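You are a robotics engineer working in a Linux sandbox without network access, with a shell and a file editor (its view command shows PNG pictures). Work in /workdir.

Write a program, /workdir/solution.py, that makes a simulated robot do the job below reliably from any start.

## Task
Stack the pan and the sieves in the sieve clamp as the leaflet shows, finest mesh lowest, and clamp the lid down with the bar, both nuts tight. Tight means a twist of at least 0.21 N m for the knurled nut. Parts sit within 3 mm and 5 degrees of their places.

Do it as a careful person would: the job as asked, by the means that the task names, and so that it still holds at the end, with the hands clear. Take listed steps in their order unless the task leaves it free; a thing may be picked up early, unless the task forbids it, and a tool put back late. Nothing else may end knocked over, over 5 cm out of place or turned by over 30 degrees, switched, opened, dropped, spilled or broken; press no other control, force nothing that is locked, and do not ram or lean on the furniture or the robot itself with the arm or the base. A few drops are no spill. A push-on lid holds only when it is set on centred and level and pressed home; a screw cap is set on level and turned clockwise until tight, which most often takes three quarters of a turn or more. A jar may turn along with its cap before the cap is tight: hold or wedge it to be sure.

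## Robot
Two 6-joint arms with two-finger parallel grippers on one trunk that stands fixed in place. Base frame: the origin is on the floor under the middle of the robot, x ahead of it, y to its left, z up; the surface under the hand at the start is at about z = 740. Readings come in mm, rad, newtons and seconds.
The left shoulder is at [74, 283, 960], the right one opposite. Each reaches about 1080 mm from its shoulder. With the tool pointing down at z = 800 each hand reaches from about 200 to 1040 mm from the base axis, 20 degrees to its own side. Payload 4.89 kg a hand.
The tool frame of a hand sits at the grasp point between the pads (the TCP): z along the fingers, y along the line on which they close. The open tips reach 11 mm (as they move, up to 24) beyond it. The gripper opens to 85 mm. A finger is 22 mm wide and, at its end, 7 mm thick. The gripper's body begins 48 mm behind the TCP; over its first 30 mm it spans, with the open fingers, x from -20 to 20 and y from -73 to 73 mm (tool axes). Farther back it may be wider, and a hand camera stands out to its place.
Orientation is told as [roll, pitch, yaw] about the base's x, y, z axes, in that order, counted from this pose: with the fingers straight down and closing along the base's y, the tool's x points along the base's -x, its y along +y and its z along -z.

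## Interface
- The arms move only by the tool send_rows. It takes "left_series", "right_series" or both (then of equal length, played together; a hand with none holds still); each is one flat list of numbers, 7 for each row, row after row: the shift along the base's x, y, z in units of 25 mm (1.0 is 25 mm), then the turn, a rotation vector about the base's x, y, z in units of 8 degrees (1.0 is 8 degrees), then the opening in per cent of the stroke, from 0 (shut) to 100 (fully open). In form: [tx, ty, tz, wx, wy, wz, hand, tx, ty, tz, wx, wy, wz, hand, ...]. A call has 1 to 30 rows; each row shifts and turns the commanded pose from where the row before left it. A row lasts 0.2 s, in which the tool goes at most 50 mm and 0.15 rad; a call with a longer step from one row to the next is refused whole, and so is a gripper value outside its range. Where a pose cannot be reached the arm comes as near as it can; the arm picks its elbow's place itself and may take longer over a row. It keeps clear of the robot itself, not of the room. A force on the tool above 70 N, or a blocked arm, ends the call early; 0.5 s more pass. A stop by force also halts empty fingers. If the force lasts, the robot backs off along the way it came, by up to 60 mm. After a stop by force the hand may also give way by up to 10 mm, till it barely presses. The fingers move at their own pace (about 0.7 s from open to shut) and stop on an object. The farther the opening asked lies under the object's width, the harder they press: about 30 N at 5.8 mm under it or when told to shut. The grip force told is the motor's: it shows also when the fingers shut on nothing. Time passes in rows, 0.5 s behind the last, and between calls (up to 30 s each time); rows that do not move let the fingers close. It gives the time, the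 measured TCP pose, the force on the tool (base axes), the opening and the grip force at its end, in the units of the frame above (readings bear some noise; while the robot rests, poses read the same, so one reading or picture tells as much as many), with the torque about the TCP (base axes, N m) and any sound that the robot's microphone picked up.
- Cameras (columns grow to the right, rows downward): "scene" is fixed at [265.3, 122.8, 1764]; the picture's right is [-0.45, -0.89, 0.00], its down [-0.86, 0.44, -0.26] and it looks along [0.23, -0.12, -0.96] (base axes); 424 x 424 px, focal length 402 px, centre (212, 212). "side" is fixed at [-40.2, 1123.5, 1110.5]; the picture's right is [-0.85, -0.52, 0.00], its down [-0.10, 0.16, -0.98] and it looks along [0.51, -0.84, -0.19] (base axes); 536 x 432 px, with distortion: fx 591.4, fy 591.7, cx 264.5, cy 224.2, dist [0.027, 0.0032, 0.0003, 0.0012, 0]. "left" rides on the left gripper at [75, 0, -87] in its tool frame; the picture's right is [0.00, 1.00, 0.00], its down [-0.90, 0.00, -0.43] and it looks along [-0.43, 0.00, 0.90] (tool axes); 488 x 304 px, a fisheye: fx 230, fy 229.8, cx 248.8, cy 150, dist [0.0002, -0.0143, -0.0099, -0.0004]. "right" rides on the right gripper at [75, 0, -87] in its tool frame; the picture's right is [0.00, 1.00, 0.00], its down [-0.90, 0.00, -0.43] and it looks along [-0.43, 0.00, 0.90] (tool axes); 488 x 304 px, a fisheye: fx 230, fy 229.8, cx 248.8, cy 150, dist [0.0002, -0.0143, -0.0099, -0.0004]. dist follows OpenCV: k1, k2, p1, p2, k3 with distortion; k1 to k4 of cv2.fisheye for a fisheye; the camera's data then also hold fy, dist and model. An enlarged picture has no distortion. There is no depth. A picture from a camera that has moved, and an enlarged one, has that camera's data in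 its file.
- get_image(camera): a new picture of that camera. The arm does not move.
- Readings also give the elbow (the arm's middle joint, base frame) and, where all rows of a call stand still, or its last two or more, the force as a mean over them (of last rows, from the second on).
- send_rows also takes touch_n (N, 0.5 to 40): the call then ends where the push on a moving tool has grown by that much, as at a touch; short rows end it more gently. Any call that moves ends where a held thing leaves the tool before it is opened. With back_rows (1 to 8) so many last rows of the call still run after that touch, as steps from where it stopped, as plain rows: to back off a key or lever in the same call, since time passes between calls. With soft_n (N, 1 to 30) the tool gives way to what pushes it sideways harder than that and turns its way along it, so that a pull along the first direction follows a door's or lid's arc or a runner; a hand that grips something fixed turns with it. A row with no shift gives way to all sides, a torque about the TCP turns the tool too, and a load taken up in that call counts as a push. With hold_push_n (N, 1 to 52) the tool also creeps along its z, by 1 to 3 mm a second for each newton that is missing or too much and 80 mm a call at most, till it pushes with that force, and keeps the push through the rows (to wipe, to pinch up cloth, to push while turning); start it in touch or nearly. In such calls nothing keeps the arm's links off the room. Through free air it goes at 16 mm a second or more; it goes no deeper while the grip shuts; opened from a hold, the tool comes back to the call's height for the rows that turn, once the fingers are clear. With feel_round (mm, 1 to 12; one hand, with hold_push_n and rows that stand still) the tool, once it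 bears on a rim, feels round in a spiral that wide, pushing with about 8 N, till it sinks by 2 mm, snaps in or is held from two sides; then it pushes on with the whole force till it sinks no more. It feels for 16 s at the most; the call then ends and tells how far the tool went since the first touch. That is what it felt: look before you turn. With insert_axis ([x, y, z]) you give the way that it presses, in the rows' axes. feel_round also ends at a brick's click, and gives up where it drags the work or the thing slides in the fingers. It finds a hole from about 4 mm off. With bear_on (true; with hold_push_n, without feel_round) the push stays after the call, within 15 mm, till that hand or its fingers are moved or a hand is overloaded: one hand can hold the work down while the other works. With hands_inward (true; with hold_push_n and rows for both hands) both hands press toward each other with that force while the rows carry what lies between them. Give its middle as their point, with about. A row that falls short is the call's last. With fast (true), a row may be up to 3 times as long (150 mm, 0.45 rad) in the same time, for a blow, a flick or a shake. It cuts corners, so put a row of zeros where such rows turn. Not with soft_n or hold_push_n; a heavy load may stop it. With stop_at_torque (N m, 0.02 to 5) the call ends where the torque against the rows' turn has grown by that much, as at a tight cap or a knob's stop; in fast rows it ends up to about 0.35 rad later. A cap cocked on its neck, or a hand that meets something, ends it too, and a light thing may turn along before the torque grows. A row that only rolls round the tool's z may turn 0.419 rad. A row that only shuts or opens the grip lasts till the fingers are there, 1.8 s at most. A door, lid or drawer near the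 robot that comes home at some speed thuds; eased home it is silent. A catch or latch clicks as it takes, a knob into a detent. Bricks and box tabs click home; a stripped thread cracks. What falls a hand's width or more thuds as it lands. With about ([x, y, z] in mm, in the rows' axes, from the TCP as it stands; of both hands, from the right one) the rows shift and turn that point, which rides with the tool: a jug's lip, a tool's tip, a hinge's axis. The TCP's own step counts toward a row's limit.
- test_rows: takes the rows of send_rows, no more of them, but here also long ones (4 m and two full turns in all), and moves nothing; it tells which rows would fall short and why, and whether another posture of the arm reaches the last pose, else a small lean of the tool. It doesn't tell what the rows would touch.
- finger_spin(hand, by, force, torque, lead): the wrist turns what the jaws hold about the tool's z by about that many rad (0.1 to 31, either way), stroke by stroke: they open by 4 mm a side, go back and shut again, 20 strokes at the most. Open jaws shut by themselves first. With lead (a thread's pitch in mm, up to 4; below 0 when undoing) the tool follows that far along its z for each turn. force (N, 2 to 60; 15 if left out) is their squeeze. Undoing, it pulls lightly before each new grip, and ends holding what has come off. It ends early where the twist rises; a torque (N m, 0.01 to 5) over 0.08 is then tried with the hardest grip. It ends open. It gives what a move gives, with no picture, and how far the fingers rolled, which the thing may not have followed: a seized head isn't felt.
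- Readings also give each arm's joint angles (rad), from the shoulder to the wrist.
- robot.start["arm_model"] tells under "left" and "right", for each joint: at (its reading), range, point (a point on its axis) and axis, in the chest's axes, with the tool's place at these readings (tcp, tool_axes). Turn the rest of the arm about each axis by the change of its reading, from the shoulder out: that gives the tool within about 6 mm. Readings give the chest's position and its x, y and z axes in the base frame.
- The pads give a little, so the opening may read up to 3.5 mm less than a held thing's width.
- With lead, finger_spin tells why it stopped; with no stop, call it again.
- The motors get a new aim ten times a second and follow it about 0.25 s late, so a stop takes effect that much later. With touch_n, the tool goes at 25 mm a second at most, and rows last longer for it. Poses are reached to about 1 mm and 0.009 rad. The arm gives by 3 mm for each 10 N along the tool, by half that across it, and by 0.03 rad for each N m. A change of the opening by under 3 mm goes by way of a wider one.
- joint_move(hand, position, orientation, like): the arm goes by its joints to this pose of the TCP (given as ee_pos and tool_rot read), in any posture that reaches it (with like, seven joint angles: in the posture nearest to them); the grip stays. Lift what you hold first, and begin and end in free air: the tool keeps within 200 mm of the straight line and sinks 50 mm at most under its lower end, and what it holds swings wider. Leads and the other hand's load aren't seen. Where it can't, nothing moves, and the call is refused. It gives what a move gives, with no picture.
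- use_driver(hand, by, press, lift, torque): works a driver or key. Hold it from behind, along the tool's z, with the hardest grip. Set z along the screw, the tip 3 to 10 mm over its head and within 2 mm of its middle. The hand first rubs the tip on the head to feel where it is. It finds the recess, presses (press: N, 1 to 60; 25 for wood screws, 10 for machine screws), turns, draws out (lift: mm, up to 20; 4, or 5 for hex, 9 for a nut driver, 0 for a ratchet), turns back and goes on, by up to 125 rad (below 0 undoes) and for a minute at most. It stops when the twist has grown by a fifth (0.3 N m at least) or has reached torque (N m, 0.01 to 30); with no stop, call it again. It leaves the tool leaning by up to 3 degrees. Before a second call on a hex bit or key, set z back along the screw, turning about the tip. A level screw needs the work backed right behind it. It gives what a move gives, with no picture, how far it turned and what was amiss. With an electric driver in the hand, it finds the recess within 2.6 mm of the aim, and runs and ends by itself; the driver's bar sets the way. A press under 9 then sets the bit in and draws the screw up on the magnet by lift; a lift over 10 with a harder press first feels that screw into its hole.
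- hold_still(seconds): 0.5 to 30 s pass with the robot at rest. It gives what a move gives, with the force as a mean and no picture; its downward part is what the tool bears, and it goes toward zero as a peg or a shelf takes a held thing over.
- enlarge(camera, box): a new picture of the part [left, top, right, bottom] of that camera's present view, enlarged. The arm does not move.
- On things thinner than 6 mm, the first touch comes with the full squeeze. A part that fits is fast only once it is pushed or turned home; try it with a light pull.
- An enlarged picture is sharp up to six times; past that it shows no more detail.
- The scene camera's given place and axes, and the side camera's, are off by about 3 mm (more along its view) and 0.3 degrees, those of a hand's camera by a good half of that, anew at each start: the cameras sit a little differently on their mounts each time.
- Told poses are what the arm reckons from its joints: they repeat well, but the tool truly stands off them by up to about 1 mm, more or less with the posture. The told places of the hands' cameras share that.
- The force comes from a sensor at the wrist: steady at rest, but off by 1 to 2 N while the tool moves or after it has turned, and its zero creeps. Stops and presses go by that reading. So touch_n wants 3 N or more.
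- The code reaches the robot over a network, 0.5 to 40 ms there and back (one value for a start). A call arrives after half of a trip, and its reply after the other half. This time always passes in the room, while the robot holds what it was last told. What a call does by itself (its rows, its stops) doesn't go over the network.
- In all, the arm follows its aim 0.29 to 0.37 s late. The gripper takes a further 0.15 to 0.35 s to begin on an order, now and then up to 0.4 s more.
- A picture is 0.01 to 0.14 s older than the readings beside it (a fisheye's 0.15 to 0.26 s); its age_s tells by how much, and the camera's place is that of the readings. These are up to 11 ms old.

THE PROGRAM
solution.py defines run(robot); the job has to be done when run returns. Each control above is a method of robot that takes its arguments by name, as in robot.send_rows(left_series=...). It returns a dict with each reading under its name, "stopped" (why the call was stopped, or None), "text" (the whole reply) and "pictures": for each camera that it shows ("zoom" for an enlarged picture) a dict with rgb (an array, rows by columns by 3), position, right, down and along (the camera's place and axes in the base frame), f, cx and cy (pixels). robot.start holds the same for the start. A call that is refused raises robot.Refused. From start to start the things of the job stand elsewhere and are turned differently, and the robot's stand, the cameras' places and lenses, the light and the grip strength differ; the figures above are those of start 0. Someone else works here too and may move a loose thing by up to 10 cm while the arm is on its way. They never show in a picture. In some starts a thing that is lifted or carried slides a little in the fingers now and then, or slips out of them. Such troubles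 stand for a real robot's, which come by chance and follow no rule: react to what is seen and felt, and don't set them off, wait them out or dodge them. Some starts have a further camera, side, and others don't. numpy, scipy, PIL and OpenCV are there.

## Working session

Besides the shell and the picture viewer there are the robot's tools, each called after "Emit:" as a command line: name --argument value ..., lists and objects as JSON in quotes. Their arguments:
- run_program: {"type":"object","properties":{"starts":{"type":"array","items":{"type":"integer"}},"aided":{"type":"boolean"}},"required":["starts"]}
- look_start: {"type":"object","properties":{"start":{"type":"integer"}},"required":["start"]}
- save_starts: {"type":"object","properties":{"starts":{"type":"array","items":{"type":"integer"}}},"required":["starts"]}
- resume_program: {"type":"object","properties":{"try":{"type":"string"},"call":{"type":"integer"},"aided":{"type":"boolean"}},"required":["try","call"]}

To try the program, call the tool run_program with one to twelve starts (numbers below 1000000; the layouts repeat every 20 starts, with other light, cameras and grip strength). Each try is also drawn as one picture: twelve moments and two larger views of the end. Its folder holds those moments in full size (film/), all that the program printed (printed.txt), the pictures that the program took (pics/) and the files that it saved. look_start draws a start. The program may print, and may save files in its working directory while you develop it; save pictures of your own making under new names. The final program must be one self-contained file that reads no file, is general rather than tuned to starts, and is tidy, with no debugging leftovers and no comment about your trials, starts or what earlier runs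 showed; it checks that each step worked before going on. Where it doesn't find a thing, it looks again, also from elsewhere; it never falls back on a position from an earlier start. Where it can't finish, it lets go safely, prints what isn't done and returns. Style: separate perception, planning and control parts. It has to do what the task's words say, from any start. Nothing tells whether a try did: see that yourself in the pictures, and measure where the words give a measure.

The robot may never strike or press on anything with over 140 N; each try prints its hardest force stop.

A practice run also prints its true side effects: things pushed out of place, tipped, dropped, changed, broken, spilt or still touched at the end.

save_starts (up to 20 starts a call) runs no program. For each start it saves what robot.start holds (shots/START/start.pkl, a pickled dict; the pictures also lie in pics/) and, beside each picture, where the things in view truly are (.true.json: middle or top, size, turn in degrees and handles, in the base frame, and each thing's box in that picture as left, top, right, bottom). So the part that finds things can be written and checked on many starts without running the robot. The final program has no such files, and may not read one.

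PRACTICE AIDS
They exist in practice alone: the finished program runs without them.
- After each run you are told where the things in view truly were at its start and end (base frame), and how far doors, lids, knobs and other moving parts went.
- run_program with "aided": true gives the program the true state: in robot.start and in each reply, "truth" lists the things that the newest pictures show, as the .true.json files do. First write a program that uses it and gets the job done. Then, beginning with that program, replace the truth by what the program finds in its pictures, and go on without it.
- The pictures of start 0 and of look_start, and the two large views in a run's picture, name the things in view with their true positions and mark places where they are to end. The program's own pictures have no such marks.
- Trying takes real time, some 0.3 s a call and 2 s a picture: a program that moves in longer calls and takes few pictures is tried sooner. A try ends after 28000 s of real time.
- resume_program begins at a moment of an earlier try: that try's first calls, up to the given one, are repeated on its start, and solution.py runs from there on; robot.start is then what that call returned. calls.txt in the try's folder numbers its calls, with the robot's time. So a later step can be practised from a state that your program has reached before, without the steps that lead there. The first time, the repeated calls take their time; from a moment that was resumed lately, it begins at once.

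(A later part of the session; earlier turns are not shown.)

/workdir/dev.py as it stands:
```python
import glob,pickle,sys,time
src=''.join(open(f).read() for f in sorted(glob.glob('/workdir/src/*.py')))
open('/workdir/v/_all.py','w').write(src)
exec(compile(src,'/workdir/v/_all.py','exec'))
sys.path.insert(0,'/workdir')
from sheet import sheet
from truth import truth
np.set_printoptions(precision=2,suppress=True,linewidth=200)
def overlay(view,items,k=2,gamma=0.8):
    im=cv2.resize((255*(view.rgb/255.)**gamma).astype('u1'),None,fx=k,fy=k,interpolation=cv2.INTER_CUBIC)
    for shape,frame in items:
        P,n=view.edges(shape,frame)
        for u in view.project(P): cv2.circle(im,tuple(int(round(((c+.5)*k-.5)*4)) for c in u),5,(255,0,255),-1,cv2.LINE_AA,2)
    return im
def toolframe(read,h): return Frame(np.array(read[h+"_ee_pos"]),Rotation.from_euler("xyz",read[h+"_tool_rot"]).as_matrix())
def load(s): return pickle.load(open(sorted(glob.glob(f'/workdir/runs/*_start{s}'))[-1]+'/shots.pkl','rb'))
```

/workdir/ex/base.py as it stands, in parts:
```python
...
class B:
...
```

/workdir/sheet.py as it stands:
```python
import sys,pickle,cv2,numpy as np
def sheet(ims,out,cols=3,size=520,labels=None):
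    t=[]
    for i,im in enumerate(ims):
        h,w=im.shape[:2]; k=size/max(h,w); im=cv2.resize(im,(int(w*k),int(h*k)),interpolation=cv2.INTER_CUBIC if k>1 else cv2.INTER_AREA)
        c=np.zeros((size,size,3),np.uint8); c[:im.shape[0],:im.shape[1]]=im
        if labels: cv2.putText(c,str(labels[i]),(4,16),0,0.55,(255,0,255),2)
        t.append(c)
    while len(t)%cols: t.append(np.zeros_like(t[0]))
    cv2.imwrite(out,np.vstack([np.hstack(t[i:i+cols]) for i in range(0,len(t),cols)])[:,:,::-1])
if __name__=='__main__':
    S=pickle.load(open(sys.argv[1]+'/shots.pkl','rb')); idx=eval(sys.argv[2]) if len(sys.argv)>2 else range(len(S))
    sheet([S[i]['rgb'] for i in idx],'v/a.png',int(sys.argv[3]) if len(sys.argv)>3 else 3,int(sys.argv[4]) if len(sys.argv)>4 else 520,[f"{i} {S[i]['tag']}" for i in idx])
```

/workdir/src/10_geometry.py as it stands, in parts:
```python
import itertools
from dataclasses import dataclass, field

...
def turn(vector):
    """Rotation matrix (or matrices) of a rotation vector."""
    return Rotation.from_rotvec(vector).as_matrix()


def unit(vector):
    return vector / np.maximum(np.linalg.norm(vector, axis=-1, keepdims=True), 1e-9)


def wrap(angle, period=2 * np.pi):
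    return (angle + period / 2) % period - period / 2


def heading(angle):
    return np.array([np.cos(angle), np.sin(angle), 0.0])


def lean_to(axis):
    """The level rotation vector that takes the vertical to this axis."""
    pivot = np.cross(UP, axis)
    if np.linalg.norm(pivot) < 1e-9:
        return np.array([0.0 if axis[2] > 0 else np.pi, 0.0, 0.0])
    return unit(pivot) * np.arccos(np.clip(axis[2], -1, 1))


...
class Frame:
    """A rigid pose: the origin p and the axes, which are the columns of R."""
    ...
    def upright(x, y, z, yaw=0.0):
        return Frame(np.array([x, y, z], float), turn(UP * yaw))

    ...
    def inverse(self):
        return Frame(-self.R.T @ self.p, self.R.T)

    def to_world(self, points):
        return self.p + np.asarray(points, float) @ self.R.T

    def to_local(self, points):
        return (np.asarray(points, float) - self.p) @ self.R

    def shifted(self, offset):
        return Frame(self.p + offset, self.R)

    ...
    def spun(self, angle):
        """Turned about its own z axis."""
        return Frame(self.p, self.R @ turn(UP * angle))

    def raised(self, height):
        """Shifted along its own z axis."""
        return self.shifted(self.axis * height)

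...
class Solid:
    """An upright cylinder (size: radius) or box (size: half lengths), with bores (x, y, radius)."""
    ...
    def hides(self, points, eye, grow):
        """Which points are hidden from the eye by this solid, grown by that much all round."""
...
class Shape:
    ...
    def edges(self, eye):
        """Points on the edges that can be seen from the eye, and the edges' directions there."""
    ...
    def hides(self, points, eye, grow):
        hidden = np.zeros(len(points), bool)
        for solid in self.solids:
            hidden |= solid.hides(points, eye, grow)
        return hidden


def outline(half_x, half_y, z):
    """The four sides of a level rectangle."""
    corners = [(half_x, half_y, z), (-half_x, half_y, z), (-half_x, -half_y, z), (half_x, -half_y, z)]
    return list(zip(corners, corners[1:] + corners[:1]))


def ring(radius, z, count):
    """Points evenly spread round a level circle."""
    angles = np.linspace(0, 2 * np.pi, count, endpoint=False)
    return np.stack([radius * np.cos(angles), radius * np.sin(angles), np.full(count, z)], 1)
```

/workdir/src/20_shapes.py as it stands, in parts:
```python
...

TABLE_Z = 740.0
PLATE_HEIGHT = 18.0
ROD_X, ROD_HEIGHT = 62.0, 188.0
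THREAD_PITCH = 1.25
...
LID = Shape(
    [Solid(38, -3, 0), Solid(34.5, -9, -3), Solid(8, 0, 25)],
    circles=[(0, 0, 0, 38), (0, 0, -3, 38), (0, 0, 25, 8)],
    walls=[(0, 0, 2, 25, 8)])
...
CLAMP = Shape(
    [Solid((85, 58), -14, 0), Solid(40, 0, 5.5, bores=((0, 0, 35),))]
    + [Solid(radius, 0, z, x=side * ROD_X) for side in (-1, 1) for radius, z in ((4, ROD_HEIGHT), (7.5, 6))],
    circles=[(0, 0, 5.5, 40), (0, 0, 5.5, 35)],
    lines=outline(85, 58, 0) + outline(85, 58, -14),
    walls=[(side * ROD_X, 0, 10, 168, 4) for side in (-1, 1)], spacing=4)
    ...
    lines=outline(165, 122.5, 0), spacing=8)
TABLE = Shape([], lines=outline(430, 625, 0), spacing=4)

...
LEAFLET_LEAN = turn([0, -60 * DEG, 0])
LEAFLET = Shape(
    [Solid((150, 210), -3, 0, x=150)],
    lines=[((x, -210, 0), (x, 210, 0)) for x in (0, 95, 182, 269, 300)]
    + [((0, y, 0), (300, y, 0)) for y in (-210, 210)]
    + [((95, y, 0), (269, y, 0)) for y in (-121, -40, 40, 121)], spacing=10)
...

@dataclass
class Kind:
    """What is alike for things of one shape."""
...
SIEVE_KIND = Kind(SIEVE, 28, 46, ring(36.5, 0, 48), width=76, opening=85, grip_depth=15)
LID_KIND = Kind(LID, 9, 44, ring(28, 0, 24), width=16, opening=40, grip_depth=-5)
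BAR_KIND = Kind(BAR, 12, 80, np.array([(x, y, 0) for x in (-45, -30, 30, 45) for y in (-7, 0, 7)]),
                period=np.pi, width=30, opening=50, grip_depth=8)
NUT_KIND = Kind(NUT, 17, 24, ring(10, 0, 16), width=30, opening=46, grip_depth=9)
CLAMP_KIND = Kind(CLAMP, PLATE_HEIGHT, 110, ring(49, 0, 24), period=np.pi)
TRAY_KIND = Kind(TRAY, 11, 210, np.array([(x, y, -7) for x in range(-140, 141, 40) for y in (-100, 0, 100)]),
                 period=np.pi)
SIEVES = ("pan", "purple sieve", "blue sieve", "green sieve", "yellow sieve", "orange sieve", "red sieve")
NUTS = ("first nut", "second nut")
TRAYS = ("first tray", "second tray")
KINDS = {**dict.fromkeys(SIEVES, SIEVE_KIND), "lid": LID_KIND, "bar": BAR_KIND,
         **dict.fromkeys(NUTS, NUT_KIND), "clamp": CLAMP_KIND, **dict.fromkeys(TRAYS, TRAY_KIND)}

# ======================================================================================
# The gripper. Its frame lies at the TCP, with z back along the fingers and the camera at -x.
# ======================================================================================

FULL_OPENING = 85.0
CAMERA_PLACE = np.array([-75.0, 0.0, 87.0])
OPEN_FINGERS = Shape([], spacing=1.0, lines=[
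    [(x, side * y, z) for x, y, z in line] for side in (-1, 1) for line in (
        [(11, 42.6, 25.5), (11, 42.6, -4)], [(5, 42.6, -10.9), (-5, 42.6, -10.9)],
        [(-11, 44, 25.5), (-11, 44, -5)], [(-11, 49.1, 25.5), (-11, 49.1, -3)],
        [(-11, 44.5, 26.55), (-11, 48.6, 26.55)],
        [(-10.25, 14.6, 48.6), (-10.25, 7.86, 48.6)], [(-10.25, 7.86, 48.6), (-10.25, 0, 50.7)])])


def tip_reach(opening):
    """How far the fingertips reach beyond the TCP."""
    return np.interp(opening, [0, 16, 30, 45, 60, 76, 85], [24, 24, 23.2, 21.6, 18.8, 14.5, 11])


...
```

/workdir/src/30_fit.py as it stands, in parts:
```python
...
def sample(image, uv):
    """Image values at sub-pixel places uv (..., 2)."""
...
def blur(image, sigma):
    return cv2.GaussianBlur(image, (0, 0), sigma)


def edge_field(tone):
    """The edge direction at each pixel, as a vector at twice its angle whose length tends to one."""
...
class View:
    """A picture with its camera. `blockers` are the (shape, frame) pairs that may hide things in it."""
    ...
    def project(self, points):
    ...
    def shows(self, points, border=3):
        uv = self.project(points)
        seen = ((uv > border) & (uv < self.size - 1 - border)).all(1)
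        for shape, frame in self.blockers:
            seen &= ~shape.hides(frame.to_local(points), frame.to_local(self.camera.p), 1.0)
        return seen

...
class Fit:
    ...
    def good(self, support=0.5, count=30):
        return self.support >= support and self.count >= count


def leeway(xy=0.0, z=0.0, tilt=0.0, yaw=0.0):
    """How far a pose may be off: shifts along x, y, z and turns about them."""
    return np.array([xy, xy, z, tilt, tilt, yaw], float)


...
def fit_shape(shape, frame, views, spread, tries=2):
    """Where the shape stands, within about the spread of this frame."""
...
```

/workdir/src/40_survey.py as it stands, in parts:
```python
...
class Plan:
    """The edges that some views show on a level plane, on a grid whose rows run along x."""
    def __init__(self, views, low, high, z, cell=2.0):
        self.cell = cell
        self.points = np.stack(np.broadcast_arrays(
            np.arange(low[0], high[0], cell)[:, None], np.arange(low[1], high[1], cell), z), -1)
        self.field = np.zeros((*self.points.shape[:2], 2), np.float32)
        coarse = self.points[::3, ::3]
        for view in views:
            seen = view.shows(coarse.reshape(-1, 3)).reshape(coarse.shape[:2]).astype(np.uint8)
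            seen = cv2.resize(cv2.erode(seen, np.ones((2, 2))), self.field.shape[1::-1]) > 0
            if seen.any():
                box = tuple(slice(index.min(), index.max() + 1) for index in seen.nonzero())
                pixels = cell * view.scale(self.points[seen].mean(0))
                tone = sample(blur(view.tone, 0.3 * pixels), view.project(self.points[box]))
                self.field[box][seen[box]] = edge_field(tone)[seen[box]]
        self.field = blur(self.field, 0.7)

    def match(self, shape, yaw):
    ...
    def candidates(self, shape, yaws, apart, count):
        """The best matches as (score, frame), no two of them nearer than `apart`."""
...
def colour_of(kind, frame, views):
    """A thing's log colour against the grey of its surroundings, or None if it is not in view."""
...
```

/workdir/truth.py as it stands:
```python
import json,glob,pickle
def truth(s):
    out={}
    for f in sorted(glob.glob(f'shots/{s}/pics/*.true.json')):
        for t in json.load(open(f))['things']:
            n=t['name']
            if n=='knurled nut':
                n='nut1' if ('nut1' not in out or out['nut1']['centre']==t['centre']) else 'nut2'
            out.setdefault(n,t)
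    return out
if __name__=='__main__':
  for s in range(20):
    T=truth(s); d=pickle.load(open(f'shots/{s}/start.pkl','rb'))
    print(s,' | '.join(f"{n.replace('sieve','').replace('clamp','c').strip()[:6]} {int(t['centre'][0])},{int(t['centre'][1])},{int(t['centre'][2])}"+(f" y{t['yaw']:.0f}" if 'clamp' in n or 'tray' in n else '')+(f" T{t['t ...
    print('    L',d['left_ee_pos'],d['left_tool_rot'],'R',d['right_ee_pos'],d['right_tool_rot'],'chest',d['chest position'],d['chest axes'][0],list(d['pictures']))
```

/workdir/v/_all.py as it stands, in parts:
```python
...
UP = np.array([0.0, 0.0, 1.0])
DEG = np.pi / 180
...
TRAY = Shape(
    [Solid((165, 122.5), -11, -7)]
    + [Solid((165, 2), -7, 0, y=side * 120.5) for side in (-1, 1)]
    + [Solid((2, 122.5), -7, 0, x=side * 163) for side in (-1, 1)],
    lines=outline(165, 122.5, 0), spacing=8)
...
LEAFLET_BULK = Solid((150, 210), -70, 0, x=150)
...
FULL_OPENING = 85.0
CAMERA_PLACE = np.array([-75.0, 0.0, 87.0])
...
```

```bash
cd /workdir && python3 - <<'E'
s=open('src/20_shapes.py').read()
s=s.replace('LID_KIND = Kind(LID, 9, 44, ring(28, 0, 24),','LID_KIND = Kind(LID, 9, 44, ring(34, 0, 24),')
s=s.replace('CLAMP_KIND = Kind(CLAMP, PLATE_HEIGHT, 110, ring(49, 0, 24), period=np.pi)','CLAMP_KIND = Kind(CLAMP, PLATE_HEIGHT, 110, ring(1, 0, 24) * [78, 52, 0], period=np.pi)')
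s=s.replace('''TRAYS = ("first tray", "second tray")
KINDS = {**dict.fromkeys(SIEVES, SIEVE_KIND), "lid": LID_KIND, "bar": BAR_KIND,
         **dict.fromkeys(NUTS, NUT_KIND), "clamp": CLAMP_KIND, **dict.fromkeys(TRAYS, TRAY_KIND)}
''','''TRAYS = ("first tray", "second tray")
PARTS = (*SIEVES, "lid", "bar", *NUTS)
KINDS = {"clamp": CLAMP_KIND, **dict.fromkeys(SIEVES, SIEVE_KIND), "lid": LID_KIND, "bar": BAR_KIND,
         **dict.fromkeys(NUTS, NUT_KIND), **dict.fromkeys(TRAYS, TRAY_KIND)}

# Hue in degrees (None for grey) and log brightness, both against the table.
COLOURS = {"pan": (None, -0.9), "purple sieve": (-65, -0.55), "blue sieve": (-113, -0.55),
           "green sieve": (171, -0.55), "yellow sieve": (81, -0.3), "orange sieve": (57, -0.45),
           "red sieve": (31, -0.6), "lid": (None, 0.1), "bar": (None, -0.05), "clamp": (-140, -0.65),
           **dict.fromkeys(NUTS, (76, -0.5)), **dict.fromkeys(TRAYS, (None, -0.33))}

# Where the parts sit over the clamp's plate. A nut's seat is on the rod's tip, before it is turned.
NEST_DEPTH = 6.0
BAR_TOP = 174.0
NUT_DOWN = BAR_TOP + 17
SEATS = {**{name: Frame.upright(0, 0, 27 + 22 * level) for level, name in enumerate(SIEVES)},
         "lid": Frame.upright(0, 0, BAR_TOP - 12), "bar": Frame.upright(0, 0, BAR_TOP),
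         **{name: Frame.upright(side * ROD_X, 0, ROD_HEIGHT + 11.3) for name, side in zip(NUTS, (1, -1))}}
LABEL_SPAN = 55 * DEG   # a sieve has two labels, on its +y and its -y side
''')
open('src/20_shapes.py','w').write(s)
s=open('src/40_survey.py').read()
s+='''

def colour_mismatch(name, colour):
    """How unlike this thing's colour a reading is; 0.4 lies between the two nearest sieves."""
    if colour is None:
        return 9.0
    red, green, blue = colour
    chroma = np.array([red - green, (red + green - 2 * blue) / np.sqrt(3), 0])
    chroma = unit(chroma) * np.clip((np.linalg.norm(chroma) - 0.1) / 0.13, 0, 1)
    hue, brightness = COLOURS[name]
    expected = 0 if hue is None else heading(hue * DEG)
    return np.hypot(np.linalg.norm(chroma - expected), 0.5 * (colour.mean() - brightness))


def has_colour(name, frame, views):
    """Whether what stands there looks like this thing, and like no other of its kind."""
    colour = colour_of(KINDS[name], frame, views)
    best = min(colour_mismatch(other, colour) for other in KINDS if KINDS[other] is KINDS[name])
    return colour_mismatch(name, colour) <= min(best, 0.45)


def find_table(views):
    """The table's frame; later views count before earlier ones."""
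    return Plan(views, (100, -1100), (1400, 1100), TABLE_Z, 4.0).candidates(TABLE, [0], 30, 1)[0][1]


def find_leaflet(view, table):
    back = table @ Frame(np.array([205.0, 0, 2]), LEAFLET_LEAN)
    fit = fit_shape(LEAFLET, back, [view], np.array([90, 330, 1, 0, 0, 0.14]))
    return fit.frame if fit.good(0.7, 100) else None


def find_things(names, views, table, taken):
    """The frames of those of the named things that the views show, away from the taken places."""
    found = {}
    for kind in dict.fromkeys(KINDS[name] for name in names):
        wanted = [name for name in names if KINDS[name] is kind]
        plan = Plan(views, table.p - TABLE_HALF, table.p + TABLE_HALF, TABLE_Z + 2 + kind.height)
        yaws = np.arange(0, kind.period, 4.5 / kind.radius) if kind.period else [0.0]
        places = [] if kind is TRAY_KIND else [*taken, *(frame.p for frame in found.values())]
        spread = leeway(xy=12, z=4, yaw=0.05 * bool(kind.period))
        fits = [fit_shape(kind.shape, frame, views, spread, tries=1)
                for score, frame in plan.candidates(kind.shape, yaws, min(kind.radius, 60), len(wanted) + 9)
                if score > 0.45 and all(np.hypot(*(frame.p - p)[:2]) > min(0.6 * kind.radius, 30) for p in places)]
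        fits = [fit for fit in fits if fit.good(0.55, 20)]
        colours = [colour_of(kind, fit.frame, views) for fit in fits]
        mismatch = np.array([[colour_mismatch(name, colour) for colour in colours] for name in wanted])
        cost = np.where(mismatch < 0.35, mismatch - [fit.support for fit in fits], 9)
        found.update({wanted[i]: fits[j].frame for i, j in zip(*linear_sum_assignment(cost)) if cost[i, j] < 9})
    return found


def turned_to_labels(frame, view):
    """A sieve's frame turned so that its labels lie on its y axis, or None if no label shows."""
    spokes = ring(1.0, 0.0, 360)
    facing = spokes @ unit(frame.to_local(view.camera.p) * [1, 1, 0] - 38 * spokes).T
    band = frame.to_world([38.2 * spokes - UP * depth for depth in (6.5, 8.5, 11, 13.5, 15.5)])
    weight = np.clip(facing.diagonal() - 0.12, 0, 0.5) * view.shows(band[0]) * view.shows(band[-1])
    whiteness = np.sort(sample(view.tone, view.project(band)).min(2), 0)[-2]
    plain = np.median(sample(view.tone, view.project(frame.to_world(SIEVE_KIND.patches))).min(1))
    white = np.clip((whiteness - plain - 0.2) / 0.12, -1, 1)
    angles = np.arange(360) * DEG
    yaws = angles[:180]
    labelled = np.abs(wrap(angles - yaws[:, None] - np.pi / 2, np.pi)) < LABEL_SPAN / 2
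    score = labelled @ (weight * white)
    if weight.sum() < 10:
        return None
    likely = np.exp(score - score.max())
    return frame.spun(np.angle(likely @ np.exp(2j * yaws)) / 2)


'''
s=s.replace('''    facing = spokes @ unit(frame.to_local(view.camera.p) * [1, 1, 0] - 38 * spokes).T
''','''    facing = (spokes * unit(frame.to_local(view.camera.p) * [1, 1, 0] - 38 * spokes)).sum(1)
''').replace("facing.diagonal()","facing")
open('src/40_survey.py','w').write(s)
s=open('src/20_shapes.py').read()
s=s.replace("@dataclass\nclass Kind","@dataclass(eq=False)\nclass Kind").replace("TABLE_Z = 740.0\n","TABLE_Z = 740.0\nTABLE_HALF = np.array([430.0, 625.0, 0.0])\n").replace("outline(430, 625, 0), spacing=4)","outline(*TABLE_HALF), spacing=4)")
open('src/20_shapes.py','w').write(s)
E
cat > ex/s2.py <<'E'
exec(open('dev.py').read())
names={'pan':'sieve pan','lid':'sieve lid','bar':'clamp bar','first nut':'nut1','second nut':'nut2','clamp':'sieve clamp','first tray':'sieve tray','second tray':'sieve clamp tray'}
for s in range(100,120):
    S=load(s); T=truth(s-100); V=[View(p) for p in S[5:]]; t0=time.time()
    tb=find_table([View(S[i]) for i in (4,1,3)]); lf=find_leaflet(View(S[4]),tb)
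    for v in V: v.blockers=[(LEAFLET,lf)]
    F=find_things(list(KINDS),V,tb,[]); e={}
    for n in KINDS:
        if n not in F: e[n]=999; continue
        alt=[n] if n not in NUTS+TRAYS else (NUTS if n in NUTS else TRAYS)
        e[n]=min(np.linalg.norm(F[n].p[:2]-T[names.get(a,a)]['centre'][:2]) for a in alt)
    print(s,tb.p[:2],lf.p,' '.join(f'{x:.0f}' for x in e.values()),'z',' '.join(f'{f.p[2]-KINDS[n].height-740:.0f}' for n,f in F.items()),'t %.1f'%(time.time()-t0))
E
python3 ex/s2.py
```

```text
100 [664.  48.] [875.23  97.1  744.61] 4 5 6 5 5 5 6 5 6 2 4 5 2 6 z -2 3 4 6 3 11 6 2 5 -2 1 1 11 8 t 9.0
101 [ 720. -104.] [926.06 -77.17 742.89] 3 3 3 2 4 2 3 1 3 3 6 2 6 5 z -8 1 1 1 2 4 2 -1 -6 0 2 -10 8 2 t 8.5
102 [ 716. -104.] [ 937.2 -124.6  745. ] 4 4 3 4 4 4 5 4 3 4 5 4 12 12 z -2 -2 3 6 4 4 2 6 -3 -4 2 1 -4 -1 t 10.0
103 [664.   4.] [878.62   3.99 745.03] 4 5 5 6 3 6 6 4 6 4 4 2 3 1 z 0 7 5 7 -1 9 4 2 4 -0 2 -4 -8 -7 t 9.1
104 [620.  52.] [834.17  43.23 745.18] 2 2 6 2 2 1 3 2 3 15 5 3 7 8 z 2 10 -3 9 8 12 5 4 4 -2 2 2 -0 -0 t 9.4
105 [716.  -4.] [928.17  54.03 746.16] 5 4 6 2 7 3 4 3 3 16 5 4 9 16 z -4 -0 -8 0 -4 5 6 0 0 -8 1 2 -1 -10 t 9.8
106 [668.  48.] [879.38  44.47 744.97] 1 1 2 1 2 1 2 2 1 3 4 4 4 2 z -2 3 -4 5 2 7 7 2 3 -4 2 2 4 8 t 10.1
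107 [664. -56.] [871.62 -66.46 743.4 ] 6 5 8 8 7 9 9 8 9 4 6 5 10 4 z -9 2 1 1 1 7 1 3 -0 -0 2 3 3 10 t 10.2
108 [664. -48.] [864.05 -66.53 743.23] 6 7 5 8 6 6 7 7 8 6 6 8 10 5 z 1 2 4 4 3 7 3 3 3 6 -4 -9 -7 5 t 10.4
109 [668.  48.] [877.56  38.32 744.35] 5 6 6 6 6 7 6 6 6 8 5 6 13 8 z -6 4 2 2 4 5 2 1 1 2 -3 2 -4 12 t 11.0
110 [668.   0.] [881.51 -14.05 744.9 ] 3 3 4 7 3 3 4 3 3 3 4 3 9 3 z -1 2 2 -12 3 3 4 11 3 2 2 -2 0 11 t 9.4
111 [616.  -8.] [829.89  39.43 744.  ] 1 1 1 1 1 3 1 3 1 2 2 2 8 3 z -3 1 2 2 4 7 2 7 2 8 -8 1 -8 8 t 10.2
112 [ 616. -100.] [ 824.54 -101.74  742.25] 5 6 7 6 7 7 7 7 6 5 4 6 4 7 z -7 -0 2 2 2 7 4 7 2 -6 -3 2 6 3 t 10.0
113 [664. -56.] [879.63  -6.94 745.59] 3 5 5 5 4 6 4 5 5 3 1 3 5 1 z -4 4 3 4 3 1 4 2 4 2 -3 1 10 8 t 10.2
114 [664. -56.] [876.11  29.88 744.11] 6 6 5 5 6 6 6 6 5 7 6 6 5 5 z -2 1 1 3 2 3 5 4 3 7 2 2 8 -6 t 9.2
115 [ 676. -152.] [ 891.66 -117.09  745.04] 10 9 10 10 9 10 10 10 10 10 12 11 17 15 z 0 4 3 -4 4 4 3 3 3 -1 -9 2 2 10 t 9.3
116 [ 668. -148.] [ 883.43 -142.75  745.25] 4 6 5 4 6 2 8 3 3 4 6 4 9 4 z 2 3 -3 -2 3 7 -5 0 5 11 2 2 -12 -10 t 9.7
117 [612. -52.] [824.93 -64.28 744.64] 9 9 9 9 11 9 9 10 8 12 11 11 14 7 z -3 3 3 3 -1 2 3 10 3 5 -7 -4 0 -9 t 9.2
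118 [604. -52.] [881.29 -56.14 742.13] 4 2 4 4 5 3 4 5 4 2 2 3 11 6 z -4 -3 2 -4 1 -4 -2 0 2 -3 1 -9 -11 6 t 10.2
119 [672. -52.] [885.36 -78.61 745.13] 4 3 6 4 4 3 4 4 5 4 4 4 10 6 z 1 3 -4 7 4 7 6 2 4 9 1 2 -12 9 t 9.4
```

```bash
cd /workdir && python3 - <<'E'
s=open('src/40_survey.py').read()
s=s.replace('''        coarse = self.points[::3, ::3]
''','''        coarse, cover = self.points[::3, ::3], np.zeros(self.points.shape[:2], np.float32)
''').replace('''                self.field[box][seen[box]] = edge_field(tone)[seen[box]]
        self.field = blur(self.field, 0.7)
''','''                self.field[box] += edge_field(tone) * seen[box][..., None]
                cover += seen
        self.field = blur(self.field / np.maximum(cover, 1)[..., None], 0.7)
''').replace('''    """The table's frame; later views count before earlier ones."""
''','').replace("leeway(xy=12, z=4, yaw","leeway(xy=12, yaw")
open('src/40_survey.py','w').write(s)
E
python3 ex/s2.py | cut -d z -f1
cat > src/50_planning.py <<'E'
# ======================================================================================
# Planning
# ======================================================================================

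class Bench:
    """What is known of the table, which stands in a corner of the room, and of the things on it."""

    def __init__(self, table):
        self.table = table
        self.leaflet = None
        self.frames = {}    # the loose things whose places are known
        self.stacked = []   # the parts that are in the clamp

    def seat(self, name):
        return self.frames["clamp"] @ SEATS[name]

    def loaded_clamp(self):
        """The clamp's shape with what is in it."""
        load = [replace(solid, z0=solid.z0 + SEATS[name].p[2], z1=solid.z1 + SEATS[name].p[2],
                        x=SEATS[name].p[0]) for name in self.stacked for solid in KINDS[name].shape.solids]
        return replace(CLAMP, solids=CLAMP.solids + load)

    def shape(self, name):
        return self.loaded_clamp() if name == "clamp" else KINDS[name].shape

    def blockers(self, but):
        """The tall things that may hide others in a picture."""
        tall = [(LEAFLET, self.leaflet)] if self.leaflet else []
        if "clamp" in self.frames and but != "clamp":
            tall.append((self.loaded_clamp(), self.frames["clamp"]))
        return tall

    def obstacles(self, but=()):
        """(solid, frame, weight): a distance from the solid counts that many times."""
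        far, side, _ = TABLE_HALF
        found = [(Solid((far, side), -40, 0), self.table, 8),
                 (Solid((500, 3000), -740, 2000, x=far + 490), self.table, 1),
                 (Solid((3000, 500), -740, 2000, y=-side - 497), self.table, 1)]
        if self.leaflet:
            found.append((LEAFLET_BULK, self.leaflet, 0.7))
        else:
            found.append((Solid((120, side), 0, 270, x=far - 120), self.table, 1))
        if "clamp" not in self.frames:
            found.append((Solid((far - 110, side), 0, 215, x=110), self.table, 1))
        for name, frame in self.frames.items():
            if name in TRAYS:
                floor, *rims = TRAY.solids
                found += [(floor, frame, 8)] + [(rim, frame, 1) for rim in rims]
            elif name not in but:
                found += [(solid, frame, 1) for solid in self.shape(name).solids]
        return found

    def free_spots(self, kind):
        """Points of the bare table with room for a thing of this kind and the fingers round it."""
        room = kind.radius + 45
        axes = (np.arange(-half + room, half - room, 30) for half in TABLE_HALF[:2])
        spots = self.table.to_world([(x, y, 0) for x, y in itertools.product(*axes)])
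        gaps = [solid.distance(frame.to_local(spots)) for solid, frame, _ in self.obstacles()[1:]]
        return spots[np.min(gaps, 0) > room]


def gripper_balls(opening):
    """Balls (x, y, z, radius) that fill the gripper, in its own frame."""
    tip, pad = -tip_reach(opening), opening / 2
    balls = [(0, 0, 85, 38), (0, 0, 125, 40), (0, 0, 165, 40), (0, 0, 205, 42),
             (-81, 0, 100, 22), (-52, 0, 110, 18), (38, 0, 100, 22)]
    for side in (-1, 1):
        balls += [(x, side * (pad + 3.5), tip + z, 3.5) for x, z in ((-7.5, 6), (0, 3.5), (7.5, 6))]
        balls += [(x, side * (pad + 6.5), tip + z, 7) for x in (-4.5, 4.5) for z in (13, 24, 35)]
        balls += [(0, side * (pad + 16), tip + 52, 15), (0, side * 60, 58, 16), (0, side * 55, 82, 18)]
        balls += [(x, side * (pad / 2 + 10), tip + 62, 13) for x in (-8, 8)]
    return np.array(balls, float)


def load_balls(kind, hold):
    """Balls that stand for a held thing."""
    points = hold.to_world(kind.shape.edges(-UP * 1e4)[0][::4])
    return np.column_stack([points, np.full(len(points), 5.0)])


class Arm:
    """The kinematics of one arm, with its elbow up."""
    STRETCH_MARGIN, FOLD_LIMIT, ROLL_LIMIT = 8.0, 2.75, 2.95

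    def __init__(self, model, chest):
        base, shoulder, _, elbow, first, second, _ = chest.to_world(model["point"])
        tcp, across = chest.to_world(model["tcp"]), chest.R @ model["axis"][1]
        outward = -chest.R @ model["axis"][5]
        self.base = base
        self.shoulder_offset, self.forearm_offset, self.tool_offset = ([shoulder, first, second] - base) @ across
        self.upper = np.linalg.norm(np.cross(elbow - shoulder, across))
        self.fore = np.linalg.norm(np.cross(first - elbow, across))
        self.wrist = (tcp - second) @ outward
        self.tool = np.linalg.norm(second + self.wrist * outward - tcp)

    def azimuth(self, wrists):
        d = wrists - self.base
        reach = np.maximum(np.hypot(d[..., 0], d[..., 1]), abs(self.tool_offset))
        return np.arctan2(d[..., 1], d[..., 0]) - np.arcsin(self.tool_offset / reach)

    def unwound_yaw(self, pose):
        """The pose's yaw, in the turn in which the wrist's roll can take it."""
        azimuth = self.azimuth(pose.raised(self.tool).p)
        return azimuth + wrap(pose.yaw - azimuth)

    def posture(self, p, R):
        """For each of many poses, whether it can be reached, and balls that fill the arm there."""
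        wrist = p + self.tool * R[:, :, 2]
        azimuth = self.azimuth(wrist)
        radial = np.stack([np.cos(azimuth), np.sin(azimuth), 0 * azimuth], 1)
        across = np.cross(UP, radial)
        outward = unit(np.cross(across, R[:, :, 2]))
        second = wrist - self.wrist * outward
        first = second + (self.forearm_offset - self.tool_offset) * across
        out, up = ((first - self.base) * radial).sum(1), first[:, 2] - self.base[2]
        span = np.hypot(out, up)
        fold = np.arccos(np.clip((span ** 2 - self.upper ** 2 - self.fore ** 2) / (2 * self.upper * self.fore), -1, 1))
        lift = np.arctan2(up, out) + np.arctan2(self.fore * np.sin(fold), self.upper + self.fore * np.cos(fold))
        link = self.upper * (np.cos(lift)[:, None] * radial + np.sin(lift)[:, None] * UP)
        elbow = self.base + link + self.forearm_offset * across
        roll = np.arctan2((R[:, :, 1] * outward).sum(1), (R[:, :, 0] * outward).sum(1))
        reachable = ((span < self.upper + self.fore - self.STRETCH_MARGIN) & (fold < self.FOLD_LIMIT)
                     & (np.abs(roll) < self.ROLL_LIMIT) & (out > 40))
        outboard = -np.sign(self.tool_offset) * across
        balls = [(elbow + (first - elbow) * share, 45) for share in np.linspace(0.15, 0.9, 6)]
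        balls += [(elbow + 5 * outboard, 62), (first + 18 * outboard, 45), ((first + second) / 2, 45),
                  (second - 15 * outward, 48), (second + 45 * outward, 45), (wrist + 12 * R[:, :, 2], 48)]
        return reachable, np.stack([np.column_stack([c, np.full(len(p), r)]) for c, r in balls], 1)

    def sweep(self, start, goal, stride=15.0, swing=0.15):
        """Positions and orientations along the way from one pose to another, both included."""
        a, b = (np.array([*pose.p, *lean_to(pose.axis)[:2], self.unwound_yaw(pose)]) for pose in (start, goal))
        count = int(max(np.linalg.norm((b - a)[:3]) / stride, np.linalg.norm((b - a)[3:]) / swing)) + 2
        way = np.linspace(a, b, count)
        return way[:, :3], turn(way[:, 3:] * [1, 1, 0]) @ turn(way[:, 3:] * UP)


class Planner:
    """Judges poses and ways for one arm, with the gripper and its load given as balls."""
    AMPLE = 30.0

    def __init__(self, arm, body, obstacles):
        self.arm, self.body, self.obstacles = arm, body, obstacles

    def clearances(self, p, R):
        """The room round the arm at each pose, up to what is ample; far below zero out of reach."""
        reachable, arm = self.arm.posture(p, R)
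        if not reachable.all():
            return np.where(reachable, 0.0, -1e3)
        centres = np.concatenate([p[:, None] + self.body[:, :3] @ R.transpose(0, 2, 1), arm[..., :3]], 1)
        radii = np.concatenate([self.body[:, 3], arm[0, :, 3]])
        middles = centres.mean(0)
        extents = np.linalg.norm(centres - middles, axis=2).max(0) + radii
        room = np.full(len(p), self.AMPLE)
        for solid, frame, weight in self.obstacles:
            near = (solid.distance(frame.to_local(middles)) - extents) * weight < self.AMPLE
            if near.any():
                gaps = solid.distance(frame.to_local(centres[:, near])) - radii[near]
                room = np.minimum(room, weight * gaps.min(1))
        return room

    def clearance(self, start, goal=None):
        """The least room at a pose, or on the straight way between two."""
        return self.clearances(*self.arm.sweep(start, goal or start)).min()

    def detours(self, pose):
        """Poses over this one, and drawn in toward the arm's base, by which it may be left or reached."""
        inward = unit((self.arm.base - pose.p) * [1, 1, 0])
        heights = [pose.p[2]] + [z for z in TABLE_Z + np.array([120, 190, 265, 320]) if z > pose.p[2] + 20]
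        poses = [pose.shifted(UP * (z - pose.p[2]) + inward * pull) for z in heights for pull in (0, 90, 220)]
        return poses + [Frame.upright(*(pose.p + inward * 150), pose.yaw)] * bool(pose.tilt > 0.1)

    def route(self, start, goal):
        """The corners of a short and roomy way from start to goal, or None."""
        least = min(4.0, self.clearance(start) - 1, self.clearance(goal) - 1)
        if self.clearance(goal) < 0:
            return None

        def cost(a, b):
            room = self.clearances(*self.arm.sweep(a, b))
            if room.min() < max(least, -100):
                return np.inf
            return np.linalg.norm(b.p - a.p) + 0.5 * ((self.AMPLE - room[1:]) ** 2).sum() * (a is not b)

        exits = [(cost(start, via) if i else 0, via) for i, via in enumerate(self.detours(start))]
        entries = [(cost(via, goal) if i else 0, via) for i, via in enumerate(self.detours(goal))]
        pairs = [(out + into, np.linalg.norm(b.p - a.p), a, b) for out, a in exits for into, b in entries]
        best, corners = np.inf, None
        for ends, distance, a, b in sorted(pairs, key=lambda pair: pair[0] + pair[1]):
            if ends + distance >= best:
                break
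            total = ends + cost(a, b)
            if total < best:
                best, corners = total, [a, b, goal]
        return corners


APPROACH = 45.0   # the straight way in to a grasp or down to the table


def grasp_holds(kind, lean):
    """The frames that a thing may have in the hand, the hand leaning about the pads' line."""
    depth = kind.grip_depth - 6 * abs(np.sin(lean))
    grasp = Frame(-UP * depth, turn([0, lean, 0])).raised(tip_reach(kind.width))
    yaws = (0, np.pi) if kind.period else np.arange(36) * 10 * DEG
    return [grasp.inverse().spun(yaw) for yaw in yaws]


def entry_over(bench, name, pose):
    """The pose over a placing pose at which the part clears the rods."""
    gap = 35 if name in NUTS else 14
    return pose.shifted(UP * (ROD_HEIGHT + gap + KINDS[name].height - SEATS[name].p[2]))


def best_placing(bench, arm, name, hold):
    """(clearance, pose) of the hand that puts a part, held like this, on its seat; None if it can't."""
    kind = KINDS[name]
    if hold.tilt > (2.5 if name in NUTS else 16) * DEG:
        return None
    body = np.vstack([gripper_balls(kind.width), gripper_balls(kind.opening)])
    obstacles = bench.obstacles(but=[name, "clamp"])
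    if kind is SIEVE_KIND:
        obstacles += [(solid, bench.frames["clamp"], 1) for solid in CLAMP.solids]
    planner = Planner(arm, body, obstacles)
    options = []
    for yaw in (0, np.pi) if kind in (SIEVE_KIND, BAR_KIND) else np.arange(8) * np.pi / 4:
        pose = bench.seat(name).spun(yaw) @ hold.inverse()
        room = planner.clearance(entry_over(bench, name, pose), pose)
        twist = abs(arm.unwound_yaw(pose) - arm.azimuth(pose.p))
        if room > 6:
            options.append((room - twist, pose))
    return max(options, key=lambda option: option[0], default=None)


def best_grasp(bench, arm, name, avoid=()):
    """(merit, hold) of the arm's best grasp of a loose part, or None.

    A grasp from which the part can go straight to its seat is worth more than any other.
    Grasps within 25 degrees of the poses to avoid are passed over.
    """
    kind, frame = KINDS[name], bench.frames[name]
    obstacles = bench.obstacles(but=[name])
    opened, shut = (Planner(arm, gripper_balls(opening), obstacles) for opening in (kind.opening, kind.width))
    for lean in np.array([0, 10, 20, 30]) * DEG:
        options = []
        for hold in grasp_holds(kind, lean) + grasp_holds(kind, -lean) * bool(lean):
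            pose = frame @ hold.inverse()
            if any(abs(wrap(pose.yaw - other.yaw, np.pi)) < 25 * DEG for other in avoid):
                continue
            room = opened.clearance(pose.raised(APPROACH), pose)
            if room > 1 and shut.clearance(pose, pose.shifted(UP * APPROACH)) > 0:
                twist = abs(arm.unwound_yaw(pose) - arm.azimuth(pose.p))
                merit = 3 * min(room, 12) - twist
                placing = best_placing(bench, arm, name, hold) if room > 2.5 else None
                options.append((merit + (50 + min(placing[0], 20) if placing else 0), hold))
        if options:
            merit, hold = max(options, key=lambda option: option[0])
            return merit - 100 * lean, hold
    return None


def viewpoint(bench, arm, point):
    """A roomy pose from which the hand's camera looks obliquely at this point, or None."""
    planner = Planner(arm, gripper_balls(FULL_OPENING), bench.obstacles())
    options = []
    for height, back, twist in itertools.product((100, 170, 240), (70, 130), np.arange(-3, 4) * 0.7):
        yaw = arm.azimuth(point) + twist
        pose = Frame.upright(*(point + UP * height - back * heading(yaw)), yaw)
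        eye = pose.to_world(CAMERA_PLACE)
        hidden = sum(shape.hides(frame.to_local(point + ring(40, 0, 12)), frame.to_local(eye), 0).mean()
                     for shape, frame in bench.blockers(but=None))
        room = planner.clearance(pose)
        if room > 8 and back < height + 20:
            options.append((room - 0.1 * (height + back) - 2 * abs(twist) - 100 * hidden, pose))
    return max(options, key=lambda option: option[0], default=(0, None))[1]


def resting_pose(bench, arm, name, hold, arms):
    """The pose in which the hand sets a held part on the bare table, where it can be taken up well."""
    kind = KINDS[name]
    obstacles = bench.obstacles(but=[name])
    planner = Planner(arm, gripper_balls(kind.opening), obstacles)
    spots = bench.free_spots(kind)
    handy = bench.frames["clamp"].p - [180, 0, 0] if "clamp" in bench.frames else bench.table.p
    for spot in sorted(spots, key=lambda spot: np.linalg.norm(spot - handy)):
        upright = Frame.upright(*(spot + UP * 120))
        if all(Planner(other, gripper_balls(FULL_OPENING), obstacles).clearance(upright) > 20 for other in arms):
            for twist in (0, 0.8, -0.8, 1.6, -1.6):
                yaw = arm.azimuth(spot) + twist + hold.yaw
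                pose = Frame.upright(*(spot + UP * kind.height), yaw) @ hold.inverse()
                if planner.clearance(pose.shifted(UP * APPROACH), pose) > 3:
                    return pose
    return None


E
sed -i 's/^from dataclasses import dataclass, field/from dataclasses import dataclass, field, replace/' src/10_geometry.py
cat > ex/p1.py <<'E'
exec(open('dev.py').read())
names={'pan':'sieve pan','lid':'sieve lid','bar':'clamp bar','first nut':'nut1','second nut':'nut2','clamp':'sieve clamp','first tray':'sieve tray','second tray':'sieve clamp tray'}
def arms(D):
    chest=Frame(np.array(D['chest position']),np.array(D['chest axes']).T)
    return {h:Arm(D['arm_model'][h],chest) for h in ('left','right')}
if __name__=='__main__':
  D=pickle.load(open('shots/6/start.pkl','rb')); A=arms(D)
  for h,a in A.items():
    print(vars(a)); T=toolframe(D,h); ok,b=a.posture(T.p[None],T.R[None]); print(ok,b[0,6],D[h+'_elbow'])
  T=toolframe({'right_ee_pos':(756.4,-368.4,917.2),'right_tool_rot':[0.045,-0.248,1.293]},'right')
  ok,b=A['right'].posture(T.p[None],T.R[None]); print(ok,b[0,:,1]-b[0,:,3])
  for s in range(100,120):
    S=load(s); T=truth(s-100); t0=time.time()
    tb=find_table([View(S[i]) for i in (4,1,3)]); B=Bench(tb); B.leaflet=find_leaflet(View(S[4]),tb)
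    for n in KINDS:
        t=T[names.get(n,n)]; z=t['foot_top_z'][0] if not t['tilt'] else t['centre'][2]-t['size'][2]/2
        B.frames[n]=Frame.upright(*t['centre'][:2],z+KINDS[n].height,t['yaw']*DEG)
    out=[]
    for n in PARTS:
        r={h:best_grasp(B,a,n) for h,a in A.items()}; out.append('/'.join('-' if v is None else f'{v[0]:.0f}' for v in r.values()))
        B.frames.pop(n); B.stacked.append(n)
    print(s,' '.join(out),'t %.1f'%(time.time()-t0))
E
python3 ex/p1.py
```

```text
100 [668.  52.] [874.74  97.09 746.36] 5 5 6 5 5 6 6 5 6 3 5 5 5 5 
101 [ 720. -100.] [926.06 -77.16 742.94] 3 3 3 2 4 3 3 1 2 4 4 6 3 5 
102 [ 720. -104.] [ 937.24 -124.7   744.83] 4 3 3 3 4 4 5 3 4 4 5 4 11 14 
103 [664.   0.] [877.53   4.58 746.56] 5 2 5 6 4 5 6 4 6 3 4 4 3 3 
104 [620.  52.] [834.17  43.23 745.18] 2 4 4 3 5 4 5 3 4 14 5 3 7 7 
105 [716.  -4.] [928.17  54.03 746.16] 2 3 3 3 3 3 3 3 4 9 4 4 9 10 
106 [668.  48.] [879.38  44.47 744.97] 1 2 1 1 2 1 1 2 1 1 4 4 4 4 
107 [660. -56.] [871.53 -66.44 743.58] 6 5 8 9 7 8 9 8 9 4 6 5 5 10 
108 [668. -44.] [863.97 -66.55 743.96] 6 7 6 9 6 8 8 8 9 6 7 7 4 7 
109 [668.  48.] [877.56  38.32 744.35] 7 6 6 6 6 6 7 6 7 8 6 6 11 15 
110 [668.   0.] [881.51 -14.05 744.9 ] 3 3 4 4 3 3 4 3 4 3 4 4 10 4 
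111 [620.  -4.] [830.37  39.45 743.28] 2 1 1 1 1 1 1 1 1 5 2 1 8 11 
112 [ 612. -100.] [ 824.45 -101.88  742.24] 8 7 7 6 7 6 6 7 6 6 6 6 2 5 
113 [664. -52.] [879.88  -6.93 744.43] 4 4 5 5 3 6 4 5 5 3 3 3 5 1 
114 [664. -56.] [876.11  29.88 744.11] 6 6 5 5 6 5 5 5 5 9 6 6 3 7 
115 [ 676. -156.] [ 891.71 -117.12  744.93] 9 10 10 10 10 10 10 10 10 10 11 9 17 14 
116 [ 668. -152.] [ 882.55 -142.24  746.57] 4 6 4 3 6 3 5 3 3 5 6 4 10 4 
117 [612. -52.] [824.93 -64.28 744.64] 9 9 9 9 11 9 9 8 7 12 9 10 14 8 
118 [672. -52.] [881.24 -55.84 742.11] 4 2 4 4 1 4 4 5 4 2 1 2 5 13 
119 [672. -52.] [885.36 -78.61 745.13] 3 4 4 5 5 5 5 4 6 6 4 4 3 6 
{'base': array([ 60.2, 420. , 960.1]), 'shoulder_offset': np.float64(-137.95494000000002), 'forearm_offset': np.float64(-7.025119999999952), 'tool_offset': np.float64(-134.00208), 'upper': np.float64(425.030614995385), 'fore': np.float64(391.9961860142341), 'wrist': np.float64(-99.92693999999999), 'tool': np.float64(242.01999742984367)}
[ True] [ 181.81  463.94 1364.99   62.  ] [-0.9, 389.0, 1380.0]
{'base': array([  60.2, -420. ,  960.1]), 'shoulder_offset': np.float64(138.00851999999998), 'forearm_offset': np.float64(6.99328), 'tool_offset': np.float64(133.95575999999994), 'upper': np.float64(424.99442837053743), 'fore': np.float64(392.0310179448846), 'wrist': np.float64(100.00948000000001), 'tool': np.float64(242.0500533634379)}
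[ True] [ 194.14 -351.5  1357.58   62.  ] [191.9, -347.0, 1358.1]
[ True] [-515.04 -525.99 -536.94 -547.9  -558.85 -569.81 -525.97 -594.72 -514.99 -452.78 -462.14 -479.44]
100 -16/92 19/1 102/102 -/103 105/106 106/84 88/106 106/1 0/106 -/106 -/106 t 3.9
101 -/92 -/104 36/103 -/103 36/106 1/84 36/106 35/106 -/81 -/106 -/106 t 3.6
102 -/92 19/19 36/104 -/103 36/105 -/- 18/106 36/106 -/- -/106 -/105 t 3.5
103 -/91 36/102 36/18 19/103 36/105 18/- 36/106 36/1 -/93 18/106 1/106 t 3.3
104 -16/92 0/104 103/104 -/104 105/106 105/- 106/106 106/1 -/105 -/106 9/90 t 3.8
105 19/92 -27/17 36/1 -/103 36/105 -17/- 36/106 36/106 -/106 -/105 -/106 t 3.7
106 -/92 -19/104 36/19 -/104 36/77 18/- 36/106 36/-17 35/106 -/105 -/106 t 3.3
107 -/92 1/19 36/103 36/104 36/106 19/-16 36/106 36/106 -/106 -/105 -/105 t 3.5
108 -/92 -4/103 36/104 -/99 1/77 19/-17 36/106 36/106 -/90 -/76 -/103 t 3.3
109 -/91 1/-17 104/-12 -/103 105/77 83/- 105/106 106/106 -/106 -/89 -/105 t 3.4
110 36/92 36/103 36/18 -/103 36/106 18/- 36/106 36/1 -/105 1/36 -/99 t 3.2
111 36/91 18/19 36/103 -/103 36/105 36/106 36/106 36/88 -/104 18/105 -/101 t 3.6
112 1/92 17/103 36/103 -/104 36/106 18/84 35/106 36/106 35/105 -/101 -/106 t 3.6
113 -/91 1/103 36/103 -/103 36/-16 36/106 -/106 36/1 -/106 -/106 -/106 t 3.1
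114 -/89 36/85 36/104 1/103 36/105 18/-19 36/106 36/88 -/104 -/106 -/106 t 3.3
115 -/91 -16/104 19/103 -/102 36/105 1/84 36/106 36/106 36/105 -/106 -/106 t 3.4
116 -/91 1/103 19/-17 -/103 36/105 -/-17 18/106 36/106 -/106 -/106 -/106 t 3.3
117 36/91 36/18 36/103 -/103 18/105 36/1 36/106 36/105 -/95 -/106 18/106 t 3.5
118 -/91 1/18 36/103 -/103 36/105 19/-20 36/105 36/89 -17/105 -/106 -/98 t 3.0
119 -/92 -47/100 36/104 -/104 36/106 1/80 36/106 36/89 -/95 19/106 -17/106 t 3.3
```

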